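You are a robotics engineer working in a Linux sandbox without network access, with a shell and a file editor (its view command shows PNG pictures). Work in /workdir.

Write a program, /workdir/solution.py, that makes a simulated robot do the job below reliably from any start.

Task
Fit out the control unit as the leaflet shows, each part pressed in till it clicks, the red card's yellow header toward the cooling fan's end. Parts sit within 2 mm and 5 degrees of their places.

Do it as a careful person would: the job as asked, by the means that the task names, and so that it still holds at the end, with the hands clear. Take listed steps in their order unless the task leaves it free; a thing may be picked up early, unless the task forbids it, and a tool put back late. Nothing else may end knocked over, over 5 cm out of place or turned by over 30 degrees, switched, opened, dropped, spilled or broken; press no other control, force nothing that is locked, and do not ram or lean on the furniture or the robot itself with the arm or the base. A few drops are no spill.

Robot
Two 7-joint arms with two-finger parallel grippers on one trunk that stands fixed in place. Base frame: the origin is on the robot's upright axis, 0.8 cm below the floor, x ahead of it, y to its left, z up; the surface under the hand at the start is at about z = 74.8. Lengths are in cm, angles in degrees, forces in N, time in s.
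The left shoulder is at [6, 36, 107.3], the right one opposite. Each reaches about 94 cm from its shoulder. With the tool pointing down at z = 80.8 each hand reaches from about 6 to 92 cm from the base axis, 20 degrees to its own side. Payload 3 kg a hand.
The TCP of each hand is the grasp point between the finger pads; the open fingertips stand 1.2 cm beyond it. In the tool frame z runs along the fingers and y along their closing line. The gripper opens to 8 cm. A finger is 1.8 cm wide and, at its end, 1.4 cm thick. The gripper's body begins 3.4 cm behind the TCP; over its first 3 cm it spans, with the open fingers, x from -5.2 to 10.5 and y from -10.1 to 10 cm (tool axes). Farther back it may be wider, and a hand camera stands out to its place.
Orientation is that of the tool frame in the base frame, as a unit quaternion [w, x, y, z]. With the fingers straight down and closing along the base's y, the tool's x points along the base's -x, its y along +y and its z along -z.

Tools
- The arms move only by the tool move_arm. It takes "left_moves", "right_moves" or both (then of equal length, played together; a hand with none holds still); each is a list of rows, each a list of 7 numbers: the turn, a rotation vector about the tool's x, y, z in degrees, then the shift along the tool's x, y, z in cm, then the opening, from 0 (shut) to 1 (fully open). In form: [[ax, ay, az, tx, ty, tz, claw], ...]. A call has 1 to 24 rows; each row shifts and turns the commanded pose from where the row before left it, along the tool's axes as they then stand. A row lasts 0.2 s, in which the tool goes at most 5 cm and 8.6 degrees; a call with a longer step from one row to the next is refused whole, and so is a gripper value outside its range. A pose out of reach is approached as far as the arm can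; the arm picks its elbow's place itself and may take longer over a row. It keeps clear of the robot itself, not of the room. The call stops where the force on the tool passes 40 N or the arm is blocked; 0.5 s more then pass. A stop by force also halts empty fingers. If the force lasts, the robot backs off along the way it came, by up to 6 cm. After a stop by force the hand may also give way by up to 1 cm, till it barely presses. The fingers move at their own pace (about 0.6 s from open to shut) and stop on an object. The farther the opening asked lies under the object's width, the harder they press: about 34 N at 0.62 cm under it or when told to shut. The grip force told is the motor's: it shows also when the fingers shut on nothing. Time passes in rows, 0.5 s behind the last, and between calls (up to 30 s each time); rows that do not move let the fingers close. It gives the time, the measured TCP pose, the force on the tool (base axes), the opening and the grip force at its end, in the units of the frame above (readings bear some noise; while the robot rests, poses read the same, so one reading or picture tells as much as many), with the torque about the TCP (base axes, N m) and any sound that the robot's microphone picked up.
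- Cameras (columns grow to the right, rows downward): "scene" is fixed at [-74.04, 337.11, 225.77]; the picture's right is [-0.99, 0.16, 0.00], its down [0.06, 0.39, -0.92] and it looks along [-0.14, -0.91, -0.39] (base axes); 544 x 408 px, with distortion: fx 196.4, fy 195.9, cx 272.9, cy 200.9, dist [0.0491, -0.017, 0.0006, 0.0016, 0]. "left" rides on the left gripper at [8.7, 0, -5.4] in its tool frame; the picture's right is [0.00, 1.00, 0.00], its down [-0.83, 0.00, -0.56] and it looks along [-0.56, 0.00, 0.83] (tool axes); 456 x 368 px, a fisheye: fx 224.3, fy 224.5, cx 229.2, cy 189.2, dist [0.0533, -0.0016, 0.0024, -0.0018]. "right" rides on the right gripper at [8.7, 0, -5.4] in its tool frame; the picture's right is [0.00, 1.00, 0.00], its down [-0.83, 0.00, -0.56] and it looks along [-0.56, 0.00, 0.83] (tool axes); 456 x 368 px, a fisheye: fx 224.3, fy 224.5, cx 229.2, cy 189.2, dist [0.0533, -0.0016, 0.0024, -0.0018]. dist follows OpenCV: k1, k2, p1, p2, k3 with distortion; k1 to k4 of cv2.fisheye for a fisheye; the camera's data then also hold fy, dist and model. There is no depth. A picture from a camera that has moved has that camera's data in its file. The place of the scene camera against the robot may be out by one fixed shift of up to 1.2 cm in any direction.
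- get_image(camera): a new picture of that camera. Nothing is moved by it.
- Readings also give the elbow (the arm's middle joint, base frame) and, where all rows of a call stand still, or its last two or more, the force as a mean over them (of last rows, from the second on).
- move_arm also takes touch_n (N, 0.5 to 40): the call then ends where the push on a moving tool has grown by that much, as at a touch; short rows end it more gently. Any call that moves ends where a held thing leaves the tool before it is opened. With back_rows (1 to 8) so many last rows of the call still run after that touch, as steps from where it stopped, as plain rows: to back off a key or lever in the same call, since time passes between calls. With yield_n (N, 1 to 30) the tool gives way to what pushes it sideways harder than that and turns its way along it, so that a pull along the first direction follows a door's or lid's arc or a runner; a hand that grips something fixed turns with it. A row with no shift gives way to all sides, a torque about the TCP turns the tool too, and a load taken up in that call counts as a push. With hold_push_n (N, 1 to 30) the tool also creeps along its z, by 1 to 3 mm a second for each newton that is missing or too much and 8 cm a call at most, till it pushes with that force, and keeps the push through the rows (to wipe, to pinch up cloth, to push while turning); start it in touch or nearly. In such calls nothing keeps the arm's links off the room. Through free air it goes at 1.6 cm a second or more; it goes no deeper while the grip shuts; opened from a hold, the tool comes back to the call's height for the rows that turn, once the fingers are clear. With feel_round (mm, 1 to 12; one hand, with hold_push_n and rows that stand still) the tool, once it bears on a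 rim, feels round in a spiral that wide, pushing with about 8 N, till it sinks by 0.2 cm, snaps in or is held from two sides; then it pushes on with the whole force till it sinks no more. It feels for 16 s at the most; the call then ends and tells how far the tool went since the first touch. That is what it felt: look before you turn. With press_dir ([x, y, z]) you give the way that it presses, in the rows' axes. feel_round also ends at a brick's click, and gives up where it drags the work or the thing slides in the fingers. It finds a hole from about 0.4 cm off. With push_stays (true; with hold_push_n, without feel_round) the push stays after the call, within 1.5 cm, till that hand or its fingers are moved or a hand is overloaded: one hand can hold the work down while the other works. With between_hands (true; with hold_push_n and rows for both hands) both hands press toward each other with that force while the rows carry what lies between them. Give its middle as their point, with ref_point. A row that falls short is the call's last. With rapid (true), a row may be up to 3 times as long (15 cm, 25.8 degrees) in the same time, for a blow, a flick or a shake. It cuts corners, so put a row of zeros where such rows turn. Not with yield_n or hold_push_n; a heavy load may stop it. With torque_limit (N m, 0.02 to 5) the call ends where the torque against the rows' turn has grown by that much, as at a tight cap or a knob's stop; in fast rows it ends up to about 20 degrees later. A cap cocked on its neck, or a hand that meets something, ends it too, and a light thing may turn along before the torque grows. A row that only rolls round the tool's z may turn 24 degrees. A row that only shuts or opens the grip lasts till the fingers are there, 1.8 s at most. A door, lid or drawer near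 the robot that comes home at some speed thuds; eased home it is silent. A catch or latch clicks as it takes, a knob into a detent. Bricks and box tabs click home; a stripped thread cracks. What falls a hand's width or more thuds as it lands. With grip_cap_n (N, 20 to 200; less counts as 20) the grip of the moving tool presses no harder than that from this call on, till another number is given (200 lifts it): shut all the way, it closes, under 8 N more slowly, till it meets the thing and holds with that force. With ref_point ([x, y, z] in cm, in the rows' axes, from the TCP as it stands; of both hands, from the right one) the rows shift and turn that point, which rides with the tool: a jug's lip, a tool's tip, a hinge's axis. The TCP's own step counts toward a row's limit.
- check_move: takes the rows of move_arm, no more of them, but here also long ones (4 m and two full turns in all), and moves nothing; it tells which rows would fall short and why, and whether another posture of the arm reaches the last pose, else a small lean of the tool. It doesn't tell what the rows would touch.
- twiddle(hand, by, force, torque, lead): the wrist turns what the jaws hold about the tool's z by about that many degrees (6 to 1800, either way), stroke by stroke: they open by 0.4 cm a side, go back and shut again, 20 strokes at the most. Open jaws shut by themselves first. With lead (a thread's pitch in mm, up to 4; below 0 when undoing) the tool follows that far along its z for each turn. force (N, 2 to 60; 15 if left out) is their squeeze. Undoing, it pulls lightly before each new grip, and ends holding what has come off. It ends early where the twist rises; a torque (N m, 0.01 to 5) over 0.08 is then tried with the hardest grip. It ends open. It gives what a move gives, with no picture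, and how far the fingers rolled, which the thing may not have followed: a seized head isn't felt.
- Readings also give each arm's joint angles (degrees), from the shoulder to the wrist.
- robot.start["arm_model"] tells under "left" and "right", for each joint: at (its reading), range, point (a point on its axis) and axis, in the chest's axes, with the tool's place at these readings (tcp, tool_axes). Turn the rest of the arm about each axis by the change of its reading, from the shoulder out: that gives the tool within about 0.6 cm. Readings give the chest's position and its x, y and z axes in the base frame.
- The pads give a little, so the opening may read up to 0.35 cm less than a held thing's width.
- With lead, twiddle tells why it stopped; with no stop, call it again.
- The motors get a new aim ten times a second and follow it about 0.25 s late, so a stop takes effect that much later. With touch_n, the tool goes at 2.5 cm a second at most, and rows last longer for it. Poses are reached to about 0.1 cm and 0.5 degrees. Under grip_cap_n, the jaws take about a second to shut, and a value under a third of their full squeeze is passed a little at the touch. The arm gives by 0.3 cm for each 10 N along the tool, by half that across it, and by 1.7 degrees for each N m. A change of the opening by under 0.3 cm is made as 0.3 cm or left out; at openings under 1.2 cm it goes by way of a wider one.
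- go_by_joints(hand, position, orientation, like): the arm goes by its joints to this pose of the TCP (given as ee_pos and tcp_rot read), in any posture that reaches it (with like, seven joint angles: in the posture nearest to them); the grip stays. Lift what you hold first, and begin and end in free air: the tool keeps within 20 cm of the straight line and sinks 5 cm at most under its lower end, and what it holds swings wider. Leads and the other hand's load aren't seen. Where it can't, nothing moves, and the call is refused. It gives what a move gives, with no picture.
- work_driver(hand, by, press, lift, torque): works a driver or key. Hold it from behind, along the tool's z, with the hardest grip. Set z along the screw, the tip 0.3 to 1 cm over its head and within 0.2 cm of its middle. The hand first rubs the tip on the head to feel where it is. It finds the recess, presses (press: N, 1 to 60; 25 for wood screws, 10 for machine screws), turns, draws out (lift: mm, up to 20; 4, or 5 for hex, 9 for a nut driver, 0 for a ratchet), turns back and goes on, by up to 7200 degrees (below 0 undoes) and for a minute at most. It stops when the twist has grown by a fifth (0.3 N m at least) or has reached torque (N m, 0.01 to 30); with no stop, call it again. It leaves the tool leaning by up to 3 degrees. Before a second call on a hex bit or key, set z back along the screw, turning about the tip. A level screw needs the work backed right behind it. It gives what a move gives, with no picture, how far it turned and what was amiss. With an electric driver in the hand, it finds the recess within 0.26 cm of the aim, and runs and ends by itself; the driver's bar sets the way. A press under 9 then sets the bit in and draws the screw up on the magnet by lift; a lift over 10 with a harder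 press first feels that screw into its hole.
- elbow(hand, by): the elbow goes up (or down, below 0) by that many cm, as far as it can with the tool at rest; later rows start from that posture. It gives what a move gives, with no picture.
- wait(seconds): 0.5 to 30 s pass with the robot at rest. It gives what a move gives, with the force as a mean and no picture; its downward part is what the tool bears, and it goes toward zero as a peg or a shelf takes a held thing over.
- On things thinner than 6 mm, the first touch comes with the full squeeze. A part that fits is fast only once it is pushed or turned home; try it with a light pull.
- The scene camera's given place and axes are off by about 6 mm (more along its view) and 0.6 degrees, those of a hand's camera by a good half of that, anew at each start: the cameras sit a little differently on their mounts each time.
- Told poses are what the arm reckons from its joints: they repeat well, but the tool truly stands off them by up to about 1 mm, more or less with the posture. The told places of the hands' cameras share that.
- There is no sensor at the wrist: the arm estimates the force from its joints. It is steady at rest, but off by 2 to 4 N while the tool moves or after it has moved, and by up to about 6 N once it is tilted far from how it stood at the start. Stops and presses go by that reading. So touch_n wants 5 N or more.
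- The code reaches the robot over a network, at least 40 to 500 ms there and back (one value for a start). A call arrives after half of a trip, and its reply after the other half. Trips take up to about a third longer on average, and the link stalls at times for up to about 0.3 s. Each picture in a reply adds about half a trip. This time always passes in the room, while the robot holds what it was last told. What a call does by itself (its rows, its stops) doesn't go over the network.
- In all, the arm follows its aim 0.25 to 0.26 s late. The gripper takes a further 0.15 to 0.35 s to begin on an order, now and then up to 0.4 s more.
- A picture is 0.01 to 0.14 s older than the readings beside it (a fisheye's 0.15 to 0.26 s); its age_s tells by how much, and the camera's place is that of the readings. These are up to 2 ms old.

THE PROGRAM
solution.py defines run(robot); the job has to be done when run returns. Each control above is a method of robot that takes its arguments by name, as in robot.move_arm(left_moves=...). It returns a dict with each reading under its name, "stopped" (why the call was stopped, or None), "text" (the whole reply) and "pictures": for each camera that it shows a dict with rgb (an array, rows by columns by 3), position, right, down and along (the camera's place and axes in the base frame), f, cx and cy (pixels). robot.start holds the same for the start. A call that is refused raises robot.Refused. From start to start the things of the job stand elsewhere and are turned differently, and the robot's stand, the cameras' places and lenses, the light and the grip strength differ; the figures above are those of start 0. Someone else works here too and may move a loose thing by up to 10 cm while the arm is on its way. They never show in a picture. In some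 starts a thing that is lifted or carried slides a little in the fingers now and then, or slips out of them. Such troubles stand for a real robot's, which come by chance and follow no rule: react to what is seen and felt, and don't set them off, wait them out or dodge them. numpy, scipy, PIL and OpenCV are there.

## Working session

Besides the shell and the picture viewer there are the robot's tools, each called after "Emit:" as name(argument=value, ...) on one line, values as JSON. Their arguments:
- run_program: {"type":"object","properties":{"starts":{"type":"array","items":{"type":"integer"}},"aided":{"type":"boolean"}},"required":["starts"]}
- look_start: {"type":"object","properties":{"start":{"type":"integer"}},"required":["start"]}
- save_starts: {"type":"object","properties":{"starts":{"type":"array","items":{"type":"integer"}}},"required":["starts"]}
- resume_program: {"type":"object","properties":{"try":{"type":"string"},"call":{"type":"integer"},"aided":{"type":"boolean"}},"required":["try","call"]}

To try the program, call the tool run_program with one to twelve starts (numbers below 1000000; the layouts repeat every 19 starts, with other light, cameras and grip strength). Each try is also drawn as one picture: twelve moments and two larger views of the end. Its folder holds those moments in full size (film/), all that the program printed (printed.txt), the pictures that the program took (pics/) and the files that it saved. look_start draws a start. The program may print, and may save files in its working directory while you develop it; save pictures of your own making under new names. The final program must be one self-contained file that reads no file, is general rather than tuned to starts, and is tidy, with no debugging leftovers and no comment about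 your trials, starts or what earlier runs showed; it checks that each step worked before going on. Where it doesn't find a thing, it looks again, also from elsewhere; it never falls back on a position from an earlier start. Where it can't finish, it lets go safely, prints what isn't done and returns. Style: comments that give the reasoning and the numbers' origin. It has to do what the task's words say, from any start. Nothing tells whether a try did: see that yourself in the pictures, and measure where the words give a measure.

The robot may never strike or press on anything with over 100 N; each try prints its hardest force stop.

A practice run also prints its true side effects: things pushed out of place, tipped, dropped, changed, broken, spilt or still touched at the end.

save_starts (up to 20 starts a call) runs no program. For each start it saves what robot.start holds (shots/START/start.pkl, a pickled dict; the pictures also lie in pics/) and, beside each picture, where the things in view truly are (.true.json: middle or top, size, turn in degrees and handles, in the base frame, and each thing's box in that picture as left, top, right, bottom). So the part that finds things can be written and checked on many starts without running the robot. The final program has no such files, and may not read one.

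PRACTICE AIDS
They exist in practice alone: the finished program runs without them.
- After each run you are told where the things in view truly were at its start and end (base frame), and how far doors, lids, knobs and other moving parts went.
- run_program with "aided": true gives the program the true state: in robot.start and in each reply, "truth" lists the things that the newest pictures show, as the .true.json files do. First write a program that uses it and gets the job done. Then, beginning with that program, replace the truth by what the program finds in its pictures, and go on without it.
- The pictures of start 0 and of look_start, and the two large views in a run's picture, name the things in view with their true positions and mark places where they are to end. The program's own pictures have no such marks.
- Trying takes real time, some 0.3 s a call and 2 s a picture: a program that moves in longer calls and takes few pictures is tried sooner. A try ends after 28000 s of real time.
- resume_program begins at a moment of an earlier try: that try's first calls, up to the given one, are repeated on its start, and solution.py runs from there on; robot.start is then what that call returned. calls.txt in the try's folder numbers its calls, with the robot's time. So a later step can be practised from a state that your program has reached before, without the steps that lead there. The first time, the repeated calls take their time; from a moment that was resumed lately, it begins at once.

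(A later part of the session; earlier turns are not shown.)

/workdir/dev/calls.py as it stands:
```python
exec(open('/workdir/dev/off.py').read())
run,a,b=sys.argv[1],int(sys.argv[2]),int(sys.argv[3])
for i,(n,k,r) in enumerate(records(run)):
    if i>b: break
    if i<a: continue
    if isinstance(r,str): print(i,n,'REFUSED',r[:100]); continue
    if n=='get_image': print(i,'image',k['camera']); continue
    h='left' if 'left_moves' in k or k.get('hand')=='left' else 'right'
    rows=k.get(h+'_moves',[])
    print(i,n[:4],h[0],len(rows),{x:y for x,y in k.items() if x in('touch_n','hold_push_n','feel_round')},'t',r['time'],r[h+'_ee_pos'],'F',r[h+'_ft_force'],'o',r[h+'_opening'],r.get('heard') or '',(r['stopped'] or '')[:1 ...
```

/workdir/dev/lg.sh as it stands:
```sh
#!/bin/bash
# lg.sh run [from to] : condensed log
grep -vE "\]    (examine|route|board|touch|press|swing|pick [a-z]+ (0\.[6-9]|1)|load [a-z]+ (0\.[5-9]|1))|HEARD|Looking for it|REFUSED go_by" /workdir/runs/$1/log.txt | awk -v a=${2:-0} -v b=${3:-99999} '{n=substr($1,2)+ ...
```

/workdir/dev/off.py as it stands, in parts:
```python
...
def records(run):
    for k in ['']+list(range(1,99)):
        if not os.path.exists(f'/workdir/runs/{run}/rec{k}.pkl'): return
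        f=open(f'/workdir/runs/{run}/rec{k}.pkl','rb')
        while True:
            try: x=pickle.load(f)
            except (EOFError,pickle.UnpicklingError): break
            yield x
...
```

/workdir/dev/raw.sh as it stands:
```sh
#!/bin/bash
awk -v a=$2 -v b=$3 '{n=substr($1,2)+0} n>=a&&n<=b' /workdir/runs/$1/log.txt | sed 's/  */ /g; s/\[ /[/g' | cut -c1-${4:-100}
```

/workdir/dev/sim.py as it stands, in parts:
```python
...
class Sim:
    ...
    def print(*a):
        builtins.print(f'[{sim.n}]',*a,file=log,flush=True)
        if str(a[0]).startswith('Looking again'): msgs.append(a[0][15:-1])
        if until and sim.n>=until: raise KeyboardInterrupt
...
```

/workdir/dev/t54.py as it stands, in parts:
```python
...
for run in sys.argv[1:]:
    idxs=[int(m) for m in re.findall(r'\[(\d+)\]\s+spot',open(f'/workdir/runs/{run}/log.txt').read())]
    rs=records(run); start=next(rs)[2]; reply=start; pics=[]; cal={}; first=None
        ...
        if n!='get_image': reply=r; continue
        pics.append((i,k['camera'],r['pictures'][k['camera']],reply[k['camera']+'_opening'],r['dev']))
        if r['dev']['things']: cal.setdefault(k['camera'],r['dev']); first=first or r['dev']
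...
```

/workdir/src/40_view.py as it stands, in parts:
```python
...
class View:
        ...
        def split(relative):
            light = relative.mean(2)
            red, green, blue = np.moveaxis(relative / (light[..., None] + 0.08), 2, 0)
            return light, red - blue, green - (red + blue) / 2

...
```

Emit:
run_program(starts=[134,125,158,150,105,142,110,107])

```text
start 134: the program ran to its end; ended at 1819 s after 827 calls; force stops 0; side effects: none; picture: runs/022_start134/film.png
truly, at the start (base frame, cm): control chassis middle [74.8, -6.0, 75.6], turned -97.0 degrees; plug-in relay middle [80.0, 26.6, 74.5], turned 36.0 degrees; plug-in relay middle [49.4, -2.1, 74.5], turned 76.0 degrees; plug-in relay middle [85.7, 14.1, 74.5], turned -137.0 degrees; cartridge fuse middle [64.9, 23.3, 74.0], turned 0.0 degrees; cartridge fuse middle [62.1, 15.3, 74.0], turned 153.0 degrees; cartridge fuse middle [60.6, 8.5, 74.0], turned -93.0 degrees; three-way terminal block middle [56.2, -2.7, 74.1], turned 148.0 degrees; five-way terminal block middle [55.9, -21.6, 74.1], turned 24.0 degrees; two-way terminal block middle [54.9, 2.3, 74.1], turned 54.0 degrees; four-way terminal block middle [57.9, -11.8, 74.1], turned 108.0 degrees; encoder module middle [43.3, -37.9, 74.1], turned -105.0 degrees; cooling fan middle [86.9, -30.1, 74.2], turned -53.0 degrees; board pillar middle [68.4, -27.6, 74.0], turned 58.0 degrees; board pillar middle [63.5, -49.0, 74.0], turned 32.0 degrees; board pillar middle [47.4, 3.8, 74.0], turned 55.0 degrees
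truly, at the end (base frame, cm): control chassis middle [74.8, -6.0, 75.6], turned -97.0 degrees; plug-in relay middle [83.0, 6.1, 77.2], turned 84.0 degrees; plug-in relay middle [82.3, 1.2, 77.3], turned -96.0 degrees; plug-in relay middle [81.8, -3.6, 77.3], turned 84.0 degrees; cartridge fuse middle [6.9, -16.5, 5.2], turned 100.0 degrees; cartridge fuse middle [62.1, 15.3, 74.0], turned 153.0 degrees; cartridge fuse middle [60.6, 8.5, 74.0], turned -93.0 degrees; three-way terminal block middle [56.2, -2.7, 74.1], turned 148.0 degrees; five-way terminal block middle [55.9, -21.6, 74.1], turned 24.0 degrees; two-way terminal block middle [54.9, 2.3, 74.1], turned 54.0 degrees; four-way terminal block middle [57.9, -11.8, 74.1], turned 108.0 degrees; encoder module middle [81.2, -9.0, 77.5], turned -97.0 degrees; cooling fan middle [80.0, -17.5, 78.1], turned -7.0 degrees; board pillar middle [68.4, -27.6, 74.0], turned 58.0 degrees; board pillar middle [63.5, -49.0, 74.0], turned 32.0 degrees; board pillar middle [47.4, 3.8, 74.0], turned 55.0 degrees
[827] Not fitted: yellow fuse, red fuse, blue fuse, board pillar, board pillar, board pillar, board pillar, logic card, 3-way terminal block, 5-way terminal block, 2-way terminal block, 4-way terminal block
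[827] cpu 107 time 1819.2

start 125: the program ran to its end; ended at 1613 s after 718 calls; force stops 0; side effects: none; picture: runs/022_start125/film.png
truly, at the start (base frame, cm): control chassis middle [59.5, -2.6, 75.8], turned -71.0 degrees; plug-in relay middle [62.5, 30.9, 74.7], turned 40.0 degrees; plug-in relay middle [60.2, 46.7, 74.7], turned 129.0 degrees; plug-in relay middle [63.1, 24.3, 74.7], turned 172.0 degrees; cartridge fuse middle [38.9, 1.8, 74.2], turned 136.0 degrees; cartridge fuse middle [40.8, 14.7, 74.2], turned 107.0 degrees; cartridge fuse middle [39.8, 35.8, 74.2], turned 98.0 degrees; three-way terminal block middle [68.7, 30.4, 74.4], turned 81.0 degrees; five-way terminal block middle [37.0, 8.0, 74.4], turned -103.0 degrees; two-way terminal block middle [43.2, 28.9, 74.4], turned 22.0 degrees; four-way terminal block middle [51.1, 27.3, 74.4], turned -29.0 degrees; encoder module middle [53.9, -35.3, 74.4], turned -14.0 degrees; cooling fan middle [38.2, -14.0, 74.5], turned 16.0 degrees; board pillar middle [46.0, 34.0, 74.3], turned -81.0 degrees; board pillar middle [34.7, -4.0, 74.3], turned -35.0 degrees; board pillar middle [41.7, 21.2, 74.3], turned 132.0 degrees
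truly, at the end (base frame, cm): control chassis middle [59.6, -2.6, 75.8], turned -71.0 degrees; plug-in relay middle [64.7, 2.5, 77.6], turned 110.0 degrees; plug-in relay middle [63.2, 7.0, 77.5], turned 110.0 degrees; plug-in relay middle [61.6, 11.5, 77.5], turned 109.0 degrees; cartridge fuse middle [55.2, 10.0, 76.9], turned 109.0 degrees; cartridge fuse middle [56.4, 6.4, 76.9], turned -71.0 degrees; cartridge fuse middle [57.6, 2.9, 76.9], turned 109.0 degrees; three-way terminal block middle [48.9, 6.1, 76.8], turned -71.0 degrees; five-way terminal block middle [51.3, -1.0, 76.8], turned 109.0 degrees; two-way terminal block middle [53.8, -8.0, 76.8], turned -71.0 degrees; four-way terminal block middle [56.2, -15.1, 76.8], turned 109.0 degrees; encoder module middle [66.5, -2.5, 77.7], turned -71.0 degrees; cooling fan middle [69.1, -10.6, 78.3], turned -71.0 degrees; board pillar middle [61.4, -3.1, 77.0], turned -161.0 degrees; board pillar middle [64.6, -12.2, 77.0], turned -161.0 degrees; board pillar middle [58.0, -4.3, 77.0], turned 118.0 degrees
[718] All parts are fitted.
[718] cpu 116 time 1613.2

start 158: the program ran to its end; ended at 1787 s after 766 calls; force stops 0; side effects: none; picture: runs/022_start158/film.png
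truly, at the start (base frame, cm): control chassis middle [58.3, 1.9, 75.7], turned -99.0 degrees; plug-in relay middle [62.6, 39.7, 74.7], turned 114.0 degrees; plug-in relay middle [65.8, 24.9, 74.7], turned -99.0 degrees; plug-in relay middle [72.3, 20.2, 74.7], turned -97.0 degrees; cartridge fuse middle [78.6, 34.9, 74.2], turned -166.0 degrees; cartridge fuse middle [59.1, 28.4, 74.2], turned 82.0 degrees; cartridge fuse middle [40.3, 16.4, 74.2], turned 21.0 degrees; three-way terminal block middle [66.5, 32.1, 74.4], turned 14.0 degrees; five-way terminal block middle [42.2, -15.2, 74.4], turned -82.0 degrees; two-way terminal block middle [45.5, 38.1, 74.4], turned 139.0 degrees; four-way terminal block middle [50.1, 25.5, 74.4], turned 127.0 degrees; encoder module middle [60.3, -18.5, 74.4], turned -138.0 degrees; cooling fan middle [55.7, -31.9, 74.4], turned -165.0 degrees; board pillar middle [48.9, -17.2, 74.2], turned 61.0 degrees; board pillar middle [36.9, -26.8, 74.2], turned 78.0 degrees; board pillar middle [45.4, 16.0, 74.2], turned -123.0 degrees
truly, at the end (base frame, cm): control chassis middle [58.3, 1.9, 75.7], turned -99.0 degrees; plug-in relay middle [65.1, 3.9, 77.4], turned 81.0 degrees; plug-in relay middle [65.8, 8.6, 77.4], turned 81.0 degrees; plug-in relay middle [66.5, 13.2, 77.3], turned 81.0 degrees; cartridge fuse middle [60.2, 14.6, 76.8], turned 82.0 degrees; cartridge fuse middle [59.7, 11.1, 76.8], turned 81.0 degrees; cartridge fuse middle [59.1, 7.5, 76.8], turned -98.0 degrees; three-way terminal block middle [53.0, 14.2, 76.7], turned -99.0 degrees; five-way terminal block middle [51.9, 7.0, 76.7], turned 81.0 degrees; two-way terminal block middle [50.8, -0.1, 76.7], turned -99.0 degrees; four-way terminal block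 middle [49.7, -7.3, 76.7], turned -99.0 degrees; encoder module middle [64.3, -1.2, 77.5], turned -99.0 degrees; cooling fan middle [62.8, -9.3, 78.2], turned -9.0 degrees; board pillar middle [56.2, 1.1, 76.9], turned 162.0 degrees; board pillar middle [58.2, -8.6, 76.9], turned 172.0 degrees; board pillar middle [54.8, -8.1, 76.9], turned 141.0 degrees
[766] All parts are fitted.
[766] cpu 135 time 1786.5

start 150: the program ran to its end; ended at 1886 s after 937 calls; force stops 0; side effects: none; picture: runs/022_start150/film.png
truly, at the start (base frame, cm): control chassis middle [68.2, 7.1, 77.0], turned -86.0 degrees; plug-in relay middle [70.3, 43.2, 76.0], turned 20.0 degrees; plug-in relay middle [43.6, 17.6, 76.0], turned 7.0 degrees; plug-in relay middle [61.3, 32.3, 76.0], turned 123.0 degrees; cartridge fuse middle [78.0, 26.5, 75.5], turned 160.0 degrees; cartridge fuse middle [72.0, 31.8, 75.5], turned -135.0 degrees; cartridge fuse middle [69.3, 37.5, 75.5], turned -88.0 degrees; three-way terminal block middle [77.4, 34.2, 75.7], turned -166.0 degrees; five-way terminal block middle [50.0, -10.5, 75.7], turned 47.0 degrees; two-way terminal block middle [50.2, 11.7, 75.7], turned -88.0 degrees; four-way terminal block middle [59.6, 50.0, 75.7], turned 178.0 degrees; encoder module middle [58.7, -26.3, 75.7], turned 75.0 degrees; cooling fan middle [79.8, -18.2, 75.7], turned -64.0 degrees; board pillar middle [84.2, -1.2, 75.5], turned -28.0 degrees; board pillar middle [50.1, 2.8, 75.5], turned 122.0 degrees; board pillar middle [55.6, 3.1, 75.5], turned 106.0 degrees
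truly, at the end (base frame, cm): control chassis middle [68.2, 7.1, 77.0], turned -86.0 degrees; plug-in relay middle [73.7, 20.1, 78.7], turned -86.0 degrees; plug-in relay middle [74.1, 15.4, 78.7], turned 94.0 degrees; plug-in relay middle [74.4, 10.7, 78.7], turned -86.0 degrees; cartridge fuse middle [67.2, 20.2, 78.1], turned 94.0 degrees; cartridge fuse middle [67.5, 16.6, 78.1], turned -86.0 degrees; cartridge fuse middle [67.8, 12.9, 78.1], turned 94.0 degrees; five-way terminal block middle [60.8, 10.8, 78.0], turned -86.0 degrees; two-way terminal block middle [61.3, 3.5, 78.0], turned 94.0 degrees; four-way terminal block middle [61.8, -3.8, 78.0], turned -86.0 degrees; encoder module middle [74.8, 5.5, 78.9], turned -87.0 degrees; cooling fan middle [75.2, -2.9, 79.5], turned -176.0 degrees; board pillar middle [70.5, -3.2, 78.2], turned 178.0 degrees; board pillar middle [66.9, -3.4, 78.2], turned 78.0 degrees; board pillar middle [66.2, 6.0, 78.2], turned 146.0 degrees; logic card middle [68.4, 1.4, 79.9], turned -86.0 degrees
[937] All parts are fitted.
[937] cpu 118 time 1885.9

start 105: the program ran to its end; ended at 1499 s after 759 calls; force stops 0; side effects: none; picture: runs/022_start105/film.png
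truly, at the start (base frame, cm): control chassis middle [68.4, 14.2, 75.2], turned -89.0 degrees; plug-in relay middle [87.0, 31.8, 74.2], turned -14.0 degrees; plug-in relay middle [75.9, 33.0, 74.2], turned 88.0 degrees; plug-in relay middle [62.9, 60.4, 74.2], turned 11.0 degrees; cartridge fuse middle [82.7, 9.3, 73.8], turned -94.0 degrees; cartridge fuse middle [72.8, 40.9, 73.8], turned 58.0 degrees; cartridge fuse middle [52.2, 46.7, 73.8], turned -77.0 degrees; three-way terminal block middle [50.0, 17.8, 74.0], turned 5.0 degrees; five-way terminal block middle [48.0, -0.7, 74.0], turned -82.0 degrees; two-way terminal block middle [65.5, 37.3, 74.0], turned 39.0 degrees; four-way terminal block middle [54.9, 18.4, 74.0], turned -160.0 degrees; encoder module middle [89.9, -22.9, 74.0], turned 90.0 degrees; cooling fan middle [77.8, -12.9, 74.0], turned 76.0 degrees; board pillar middle [49.7, 30.0, 73.8], turned -37.0 degrees; board pillar middle [55.0, 12.9, 73.8], turned 116.0 degrees; board pillar middle [47.9, 10.5, 73.8], turned 98.0 degrees
truly, at the end (base frame, cm): control chassis middle [68.3, 14.1, 75.2], turned -89.0 degrees; plug-in relay middle [74.2, 17.1, 76.7], turned 92.0 degrees; plug-in relay middle [74.1, 21.4, 76.7], turned 91.0 degrees; plug-in relay middle [74.0, 25.8, 76.7], turned 91.0 degrees; cartridge fuse middle [68.1, 26.1, 76.2], turned -89.0 degrees; cartridge fuse middle [68.2, 22.8, 76.2], turned 91.0 degrees; cartridge fuse middle [68.2, 19.4, 76.2], turned 92.0 degrees; three-way terminal block middle [61.6, 24.6, 76.1], turned -89.0 degrees; five-way terminal block middle [61.7, 17.9, 76.1], turned 91.0 degrees; two-way terminal block middle [61.9, 11.1, 76.1], turned -89.0 degrees; four-way terminal block middle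 [62.0, 4.4, 76.1], turned -89.0 degrees; encoder module middle [74.3, 12.4, 76.9], turned -89.0 degrees; cooling fan middle [74.3, 4.7, 77.5], turned -179.0 degrees; board pillar middle [69.8, 13.2, 76.3], turned 2.0 degrees; board pillar middle [66.7, 4.5, 76.3], turned 151.0 degrees; board pillar middle [66.5, 13.2, 76.3], turned 152.0 degrees
[759] All parts are fitted.
[759] cpu 82 time 1499.2

start 142: the program ran to its end; ended at 1719 s after 772 calls; force stops 0; side effects: none; picture: runs/022_start142/film.png
truly, at the start (base frame, cm): control chassis middle [59.7, -4.3, 76.9], turned 81.0 degrees; plug-in relay middle [82.1, 23.4, 76.0], turned 144.0 degrees; plug-in relay middle [73.1, 34.6, 76.0], turned 3.0 degrees; plug-in relay middle [74.9, 14.9, 76.0], turned 167.0 degrees; cartridge fuse middle [41.9, 17.7, 75.6], turned 137.0 degrees; cartridge fuse middle [39.4, 12.7, 75.6], turned -68.0 degrees; cartridge fuse middle [67.0, 18.6, 75.6], turned 32.0 degrees; three-way terminal block middle [47.4, -0.9, 75.7], turned -170.0 degrees; five-way terminal block middle [38.9, -5.6, 75.7], turned -164.0 degrees; two-way terminal block middle [58.4, 30.8, 75.7], turned 78.0 degrees; four-way terminal block middle [61.5, 20.4, 75.7], turned 101.0 degrees; encoder module middle [43.1, -21.8, 75.7], turned -2.0 degrees; cooling fan middle [33.1, -27.5, 75.7], turned -100.0 degrees; board pillar middle [37.4, -16.5, 75.6], turned -3.0 degrees; board pillar middle [48.9, -24.8, 75.6], turned 91.0 degrees; board pillar middle [69.3, -42.1, 75.6], turned -63.0 degrees
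truly, at the end (base frame, cm): control chassis middle [59.6, -4.3, 76.9], turned 81.0 degrees; plug-in relay middle [53.4, -6.1, 78.4], turned 81.0 degrees; plug-in relay middle [52.7, -10.4, 78.5], turned 81.0 degrees; plug-in relay middle [52.0, -14.5, 78.4], turned 81.0 degrees; cartridge fuse middle [57.7, -15.9, 77.9], turned 81.0 degrees; cartridge fuse middle [58.2, -12.6, 77.9], turned -99.0 degrees; cartridge fuse middle [58.8, -9.4, 77.9], turned 81.0 degrees; three-way terminal block middle [64.2, -15.5, 77.8], turned 81.0 degrees; five-way terminal block middle [65.3, -9.0, 77.8], turned -99.0 degrees; two-way terminal block middle [66.3, -2.5, 77.8], turned 81.0 degrees; four-way terminal block middle [67.3, 4.0, 77.8], turned -99.0 degrees; encoder module middle [54.1, -1.5, 78.6], turned 81.0 degrees; cooling fan middle [55.5, 5.9, 79.1], turned -9.0 degrees; board pillar middle [62.8, 4.7, 78.0], turned -38.0 degrees; board pillar middle [59.6, 5.2, 78.0], turned -9.0 degrees; board pillar middle [61.5, -3.6, 78.0], turned -75.0 degrees
[772] All parts are fitted.
[772] cpu 129 time 1719.3

start 110: the program ran to its end; ended at 1500 s after 717 calls; force stops 0; side effects: none; picture: runs/022_start110/film.png
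truly, at the start (base frame, cm): control chassis middle [49.3, 16.7, 77.1], turned 103.0 degrees; plug-in relay middle [66.3, 30.0, 76.1], turned 9.0 degrees; plug-in relay middle [62.0, 37.2, 76.1], turned 140.0 degrees; plug-in relay middle [31.5, 34.1, 76.1], turned 62.0 degrees; cartridge fuse middle [54.8, 38.1, 75.6], turned 141.0 degrees; cartridge fuse middle [33.5, 48.8, 75.6], turned 163.0 degrees; cartridge fuse middle [65.0, 13.9, 75.6], turned -172.0 degrees; three-way terminal block middle [58.2, 48.5, 75.7], turned -100.0 degrees; five-way terminal block middle [38.8, 41.3, 75.7], turned 141.0 degrees; two-way terminal block middle [34.2, -1.7, 75.7], turned -104.0 degrees; four-way terminal block middle [48.6, 39.0, 75.7], turned -163.0 degrees; encoder module middle [62.9, -23.2, 75.7], turned 126.0 degrees; cooling fan middle [59.2, -7.2, 75.8], turned 64.0 degrees; board pillar middle [32.4, 22.0, 75.6], turned 30.0 degrees; board pillar middle [50.0, -3.8, 75.6], turned -38.0 degrees; board pillar middle [67.7, 1.6, 75.6], turned -110.0 degrees
truly, at the end (base frame, cm): control chassis middle [49.3, 16.7, 77.1], turned 103.0 degrees; cartridge fuse middle [52.2, 3.5, 78.3], turned 103.0 degrees; three-way terminal block middle [59.0, 6.7, 78.2], turned -77.0 degrees; five-way terminal block middle [57.4, 14.1, 78.2], turned 103.0 degrees; four-way terminal block middle [54.1, 28.8, 78.2], turned -77.0 degrees; cooling fan middle [40.6, 25.8, 79.7], turned -167.0 degrees; board pillar middle [48.9, 27.7, 78.3], turned 163.0 degrees; board pillar middle [45.3, 26.9, 78.3], turned 12.0 degrees; logic card middle [48.2, 22.5, 80.1], turned 103.0 degrees; screw carton middle [78.9, 74.1, 78.3], turned -88.0 degrees; leaflet middle [78.0, 33.9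, 88.5], turned -85.0 degrees; ear plug tub middle [49.1, -90.7, 77.6], turned -81.0 degrees; lens cleaner bottle middle [57.6, -93.4, 78.7], turned -81.0 degrees
[717] All parts are fitted.
[717] cpu 103 time 1500.4

start 107: the program ran to its end; ended at 1489 s after 690 calls; force stops 0; side effects: none; picture: runs/022_start107/film.png
truly, at the start (base frame, cm): control chassis middle [62.7, 0.3, 76.2], turned 111.0 degrees; plug-in relay middle [63.8, 40.3, 75.2], turned -90.0 degrees; plug-in relay middle [54.9, 20.7, 75.2], turned 155.0 degrees; plug-in relay middle [43.3, 24.6, 75.2], turned -147.0 degrees; cartridge fuse middle [42.9, 29.8, 74.8], turned 169.0 degrees; cartridge fuse middle [84.7, 28.7, 74.8], turned 13.0 degrees; cartridge fuse middle [44.0, 17.0, 74.8], turned 92.0 degrees; three-way terminal block middle [58.0, 31.8, 75.0], turned 25.0 degrees; five-way terminal block middle [42.9, -8.2, 75.0], turned 153.0 degrees; two-way terminal block middle [54.0, 30.1, 75.0], turned 0.0 degrees; four-way terminal block middle [68.9, 23.6, 75.0], turned 16.0 degrees; encoder module middle [71.2, -19.7, 75.0], turned -95.0 degrees; cooling fan middle [47.6, -35.6, 75.0], turned -77.0 degrees; board pillar middle [39.8, -28.2, 74.8], turned 5.0 degrees; board pillar middle [42.0, 5.7, 74.8], turned -120.0 degrees; board pillar middle [49.0, -24.3, 74.8], turned -91.0 degrees
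truly, at the end (base frame, cm): control chassis middle [62.5, 0.2, 76.2], turned 111.0 degrees; plug-in relay middle [57.9, -4.7, 77.8], turned -69.0 degrees; plug-in relay middle [59.4, -8.7, 77.8], turned -69.0 degrees; plug-in relay middle [61.0, -12.8, 77.7], turned -69.0 degrees; cartridge fuse middle [66.8, -11.2, 77.2], turned -69.0 degrees; cartridge fuse middle [65.6, -8.0, 77.3], turned -69.0 degrees; cartridge fuse middle [64.4, -4.8, 77.2], turned 110.0 degrees; three-way terminal block middle [72.5, -7.5, 77.2], turned 111.0 degrees; five-way terminal block middle [70.1, -1.1, 77.2], turned 111.0 degrees; two-way terminal block middle [67.7, 5.3, 77.2], turned 111.0 degrees; four-way terminal block middle [65.3, 11.7, 77.2], turned 110.0 degrees; encoder module middle [56.2, -0.1, 78.0], turned -69.0 degrees; cooling fan middle [53.6, 7.3, 78.5], turned 111.0 degrees; board pillar middle [57.7, 8.8, 77.3], turned 20.0 degrees; board pillar middle [60.8, 10.0, 77.3], turned -10.0 degrees; board pillar middle [63.9, 1.8, 77.3], turned -9.0 degrees
[690] All parts are fitted.
[690] cpu 87 time 1489.3
```

```bash
cd /workdir; sed -i 's/examine|route/spot|examine|route/' dev/lg.sh; dev/lg.sh 022_start134 0 420; for r in 125 158 150 105 142 110 107; do echo == $r; dev/lg.sh 022_start$r | sed 's/\(ok|\)\+/ok|/g; s/ \[[-0-9. ]*\] \[[-0-9. ]*\]//g'; done; cut -c1-150 sim/a.out | grep -v "| $"
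```

```text
[74] close_on 0.0 3.03|[76] the fingers missed the orange relay.|ok|ok|ok|ok|[326] load right 0.21 0.78 [0.15 -0. 0.43] [-0.1 3.6 -0. ]|ok|[394] SLIP|[394] the left hand was stopped on its way.|[412] locate yellow fuse [61.7 15.2 75.1] -0.0|[412] no yellow fuse is in sight.|
== 125
ok|[191] SLIP|ok|[296] load right 0.29 1.0|ok|[390] load right 0.25 0.25|[402] SLIP|ok|[496] load left 0.3 0.3|ok|[718] All parts are fitted.|[718] cpu 116 time 1613.2|
== 158
[64] the pictures do not agree on the board's place.|ok|[292] SLIP|ok|[405] load right 0.45 0.45|ok|[464] load right 0.25 0.25|ok|[766] All parts are fitted.|[766] cpu 135 time 1786.5|
== 150
ok|[184] load right 0.05 0.68|[207] SLIP|ok|[392] SLIP|ok|[498] load left 0.35 0.35|ok|[576] close_on 1.76 1.24|[579] the right hand could not take the pillar over.|ok|[668] close_on 1.76 1.24|[671] the right hand could not take the pillar over.|[715] load left 0.25 0.25|ok|[937] All parts are fitted.|[937] cpu 118 time 1885.9|
== 105
ok|[533] load right 0.3 0.3|ok|[759] All parts are fitted.|[759] cpu 82 time 1499.2|
== 142
ok|[112] load left 0.0 0.63|ok|[319] load left 0.15 0.72|ok|[381] SLIP|[381] close_on 0.0 1.11|[383] the fingers missed the pillar.|[416] close_on 0.0 1.11|[418] the fingers missed the pillar.|ok|[772] All parts are fitted.|[772] cpu 129 time 1719.3|
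== 110
ok|[115] close_on 0.0 3.02|[117] the fingers missed the blue relay.|ok|[293] load right 0.48 0.48|ok|[717] All parts are fitted.|[717] cpu 103 time 1500.4|
== 107
ok|[394] load right 0.2 0.2|ok|[431] load left 0.35 0.35|ok|[690] All parts are fitted.|[690] cpu 87 time 1489.3|
1504 FAIL 17 680 119s COLLISION COLLISION COLLISION moved COLLISION COLLISION | {'the left hand was stopped on its way': 5, 'no orange relay is in sig
1508 ok 1023 213s slip | {'the hand touched something on its way down to the encoder module': 3}
1512 ok 917 142s moved slip slip moved | {'no orange relay is in sight': 1}
```

```bash
cd /workdir && dev/raw.sh 022_start134 355 400; python3 dev/calls.py 022_start134 380 400 | cut -c1-210; python3 dev/pics.py 022_start134 3 1 $(python3 - <<'EOF'
exec(open('/workdir/dev/off.py').read())
print(*[i for i,(n,k,r) in enumerate(records('022_start134')) if n=='get_image' and 370<i<404][-3:])
EOF
)
```

```text
[355] load right 0.83 0.83 [0.01 -0. -0. ] [-0. -0.1 -0. ]
[355] board 1.0 [0.13 -0.06 0.06 0. 0. -0.03]
[358] touch 0.07 0 [0.01 -0.03 -0.07 -0.06 -0.47 0.06]
[359] press {} -0.06 1 [0. -0.01] [-15.1, -3.8, 28.7]
[362] The cooling fan is in.
[365] examine yellow fuse [-0.01 nan nan nan] 0.24 1.0
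[368] examine yellow fuse [-0.01 nan 0.03 nan] 0.43 0.96
[372] examine yellow fuse [-0.01 -0. 0.03 nan] 0.49 0.95
[376] examine yellow fuse [-0.01 -0. 0.03 0.24] 0.47 0.94
[380] pick left 1.0 [0. 0.02 0.02 0. 0. -0. ] 0.6
[386] load left 0.94 0.94 [-0.04 -0.01 -0.11] [-0. -2.8 0. ]
[386] route left right True 1.6 904.3
[394] HEARD thud, thud
[394] STOP stopped in row 15 (right hand): the held thing left the tool; the commanded pose is now t
[394] Looking again: the left hand was stopped on its way.
[395] HEARD thud
[395] Looking for it: the yellow fuse slipped out of the fingers.
[396] swing right False True [-14. -2. -10. 126. -0. 56. -24.] [-12. -1. -12. 125. -0. 56. -24.] [0.
380 image left
381 move l 1 {} t 895.0 [66.2, 23.23, 82.67] F [-1.3, 1.7, 2.0] o 4.01  
382 move l 16 {'touch_n': 8} t 899.2 [66.21, 23.28, 75.02] F [-0.4, 1.2, 1.4] o 4.01  
383 move l 1 {} t 900.7 [66.2, 23.28, 75.04] F [-0.3, 1.1, 1.5] o 2.71  
384 move l 4 {} t 902.6 [66.11, 23.27, 83.01] F [-0.3, 0.2, 0.1] o 2.71  
385 wait r 0 {} t 904.3 [53.86, -57.87, 103.97] F [0.1, -0.2, -1.4] o 5.42  
386 image left
387 move l 18 {} t 910.8 [50.67, 13.67, 87.37] F [-0.4, -2.1, 2.3] o 2.71  
388 move r 16 {} t 915.4 [51.11, 2.45, 95.11] F [2.1, -1.0, 1.4] o 2.52  
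389 move r 3 {} t 917.0 [51.26, 8.61, 90.02] F [1.5, -2.3, 2.0] o 2.52  
390 move r 7 {'touch_n': 8} t 919.5 [51.25, 10.93, 88.14] F [1.2, 0.5, 1.4] o 2.52  
391 move r 1 {} t 921.1 [51.26, 10.91, 88.12] F [1.8, -0.6, 2.1] o 1.22  
392 move l 1 {} t 922.7 [50.67, 13.7, 87.41] F [-0.1, -2.4, 3.0] o 3.89  
393 move l 4 {} t 924.4 [50.65, 22.21, 94.28] F [-0.6, -2.2, 2.6] o 3.89  
394 move l 15 {} t 928.7 [53.94, 58.0, 104.09] F [-0.6, 1.2, -0.2] o 3.89 thud, thud stopped in row 15 (right hand): the held thing left the tool; the commanded pose is now the measured one
395 wait r 0 {} t 930.7 [51.26, 10.95, 88.14] F [1.4, -2.0, 0.1] o 0.0 thud 
396 move r 18 {} t 936.3 [53.8, -57.82, 103.62] F [1.8, 0.5, -1.2] o 0.0  
397 move r 2 {} t 937.7 [53.76, -57.82, 108.65] F [0.0, 0.3, -1.7] o 0.0  
398 go_b r 0 {} t 939.0 [53.98, -57.98, 108.97] F [-1.2, 0.9, -1.2] o 0.0  
399 move r 2 {} t 940.4 [53.96, -57.99, 103.97] F [0.5, 1.7, 0.6] o 0.0  
400 move l 15 {} t 945.0 [59.7, 17.11, 93.29] F [-0.9, -0.9, 2.2] o 7.97  
```

View /workdir/view/a.png

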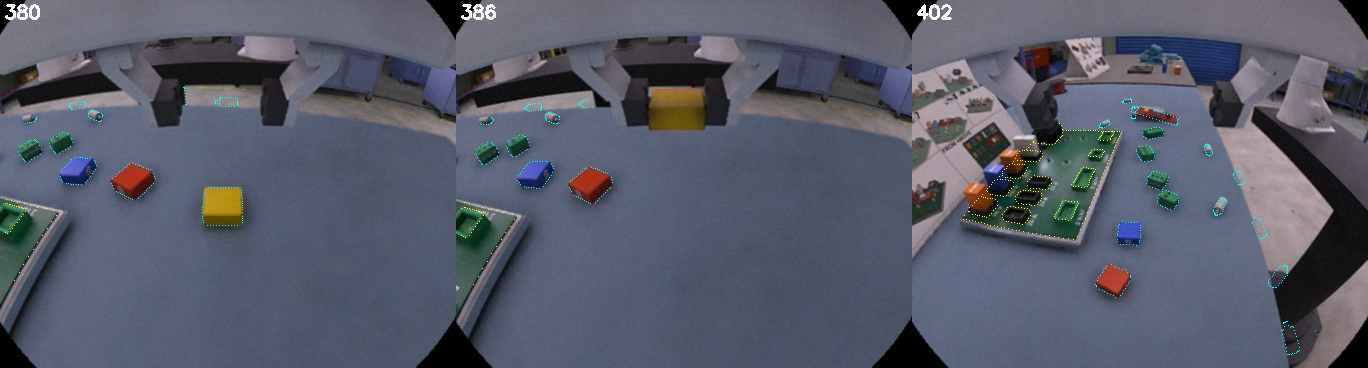

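```bash
cd /workdir && cat > dev/t61.py <<'EOF'
exec(open('/workdir/dev/off.py').read())
# slips: where, how high, how far the part went; and time spent with a load near the edge
import re
for run in sys.argv[1:]:
    log=open(f'/workdir/runs/{run}/log.txt').read(); R=[]; out=None
    for i,(n,k,r) in enumerate(records(run)):
        if isinstance(r,str): R.append(R[-1]); continue
        if n=='get_image':
            if r.get('dev',{}).get('outline') is not None: out=r['dev']['outline']; h=r['dev']['board'][2,3]-1.6
            R.append(R[-1])
        else: R.append({a:b for a,b in r.items() if a!='pictures'})
    if out is None: continue
    ins=lambda p:cv2.pointPolygonTest(out,(float(p[0]),float(p[1])),True)
    picks=[(int(a),b) for a,b in re.findall(r'\[(\d+)\]\s+pick (\w+)',log)]; txt=[]
    for m in re.finditer(r'\[(\d+)\] Looking for it: the (.*) slipped',log):
        i=int(m.group(1)); side=min(('left','right'),key=lambda s:R[i][s+'_opening']); p=np.array(R[i][side+'_ee_pos']); nx=[x for x in picks if x[0]>i]
        if nx:
            q=np.array(R[nx[0][0]+2][nx[0][1]+'_ee_pos']); txt.append(f"{m.group(2).split()[-1]} h{p[2]-h:.0f} d{np.linalg.norm((q-p)[:2]):.0f} in{ins(p):.0f}")
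    meet=[ins(r['left_ee_pos']) for r in R if np.linalg.norm(np.subtract(r['left_ee_pos'],r['right_ee_pos']))<5]
    print(run.replace('_start',':'),f'meet {min(meet+[99]):.0f}/{np.median(meet+[99]):.0f}',*txt,sep=', ',end=' | ')
EOF
python3 dev/t61.py $(ls runs | grep -E '^0(1[5-8]|22)') 2>&1 | tail -5
```

```text
015:20, meet 7/8 | 015:21, meet 9/16 | 015:22, meet 8/9 | 015:29, meet 4/9 | 016:23, meet 4/12, fuse h12 d10 in12 | 016:25, meet 7/8, card h9 d2 in29 | 016:26, meet 7/8, block h10 d2 in19, block h10 d5 in19 | 016:27, meet 8/9 | 016:28, meet 8/11 | 016:30, meet 8/11 | 016:31, meet 10/11 | 017:24, meet 8/10 | 017:32, meet 7/8, relay h15 d19 in32, relay h10 d3 in7, pillar h12 d5 in22 | 017:33, meet 10/32 | 017:34, meet 12/12 | 017:35, meet 9/14, pillar h3 d12 in11, module h12 d16 in28, fuse h9 d7 in37 | 017:36, meet 7/9, relay h15 d14 in7, pillar h13 d12 in17 | 017:37, meet 5/8 | 017:38, meet 9/10 | 017:39, meet 7/8 | 017:41, meet 8/9 | 017:45, meet 7/8, relay h13 d23 in28, relay h10 d9 in15, relay h7 d0 in31, block h9 d4 in6 | 017:50, meet 10/11 | 018:51, meet 7/9 | 018:52, meet 8/32 | 018:53, meet 9/33 | 018:55, meet 6/8 | 022:105, meet 6/11 | 022:107, meet 7/11 | 022:110, meet 10/33 | 022:125, meet 11/14, module h9 d0 in23, pillar h13 d15 in21 | 022:134, meet 7/8 | 022:142, meet 8/11 | 022:150, meet 6/8, relay h12 d4 in14, fuse h15 d14 in18 | 022:158, meet 8/8, fan h10 d9 in33 | 
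```

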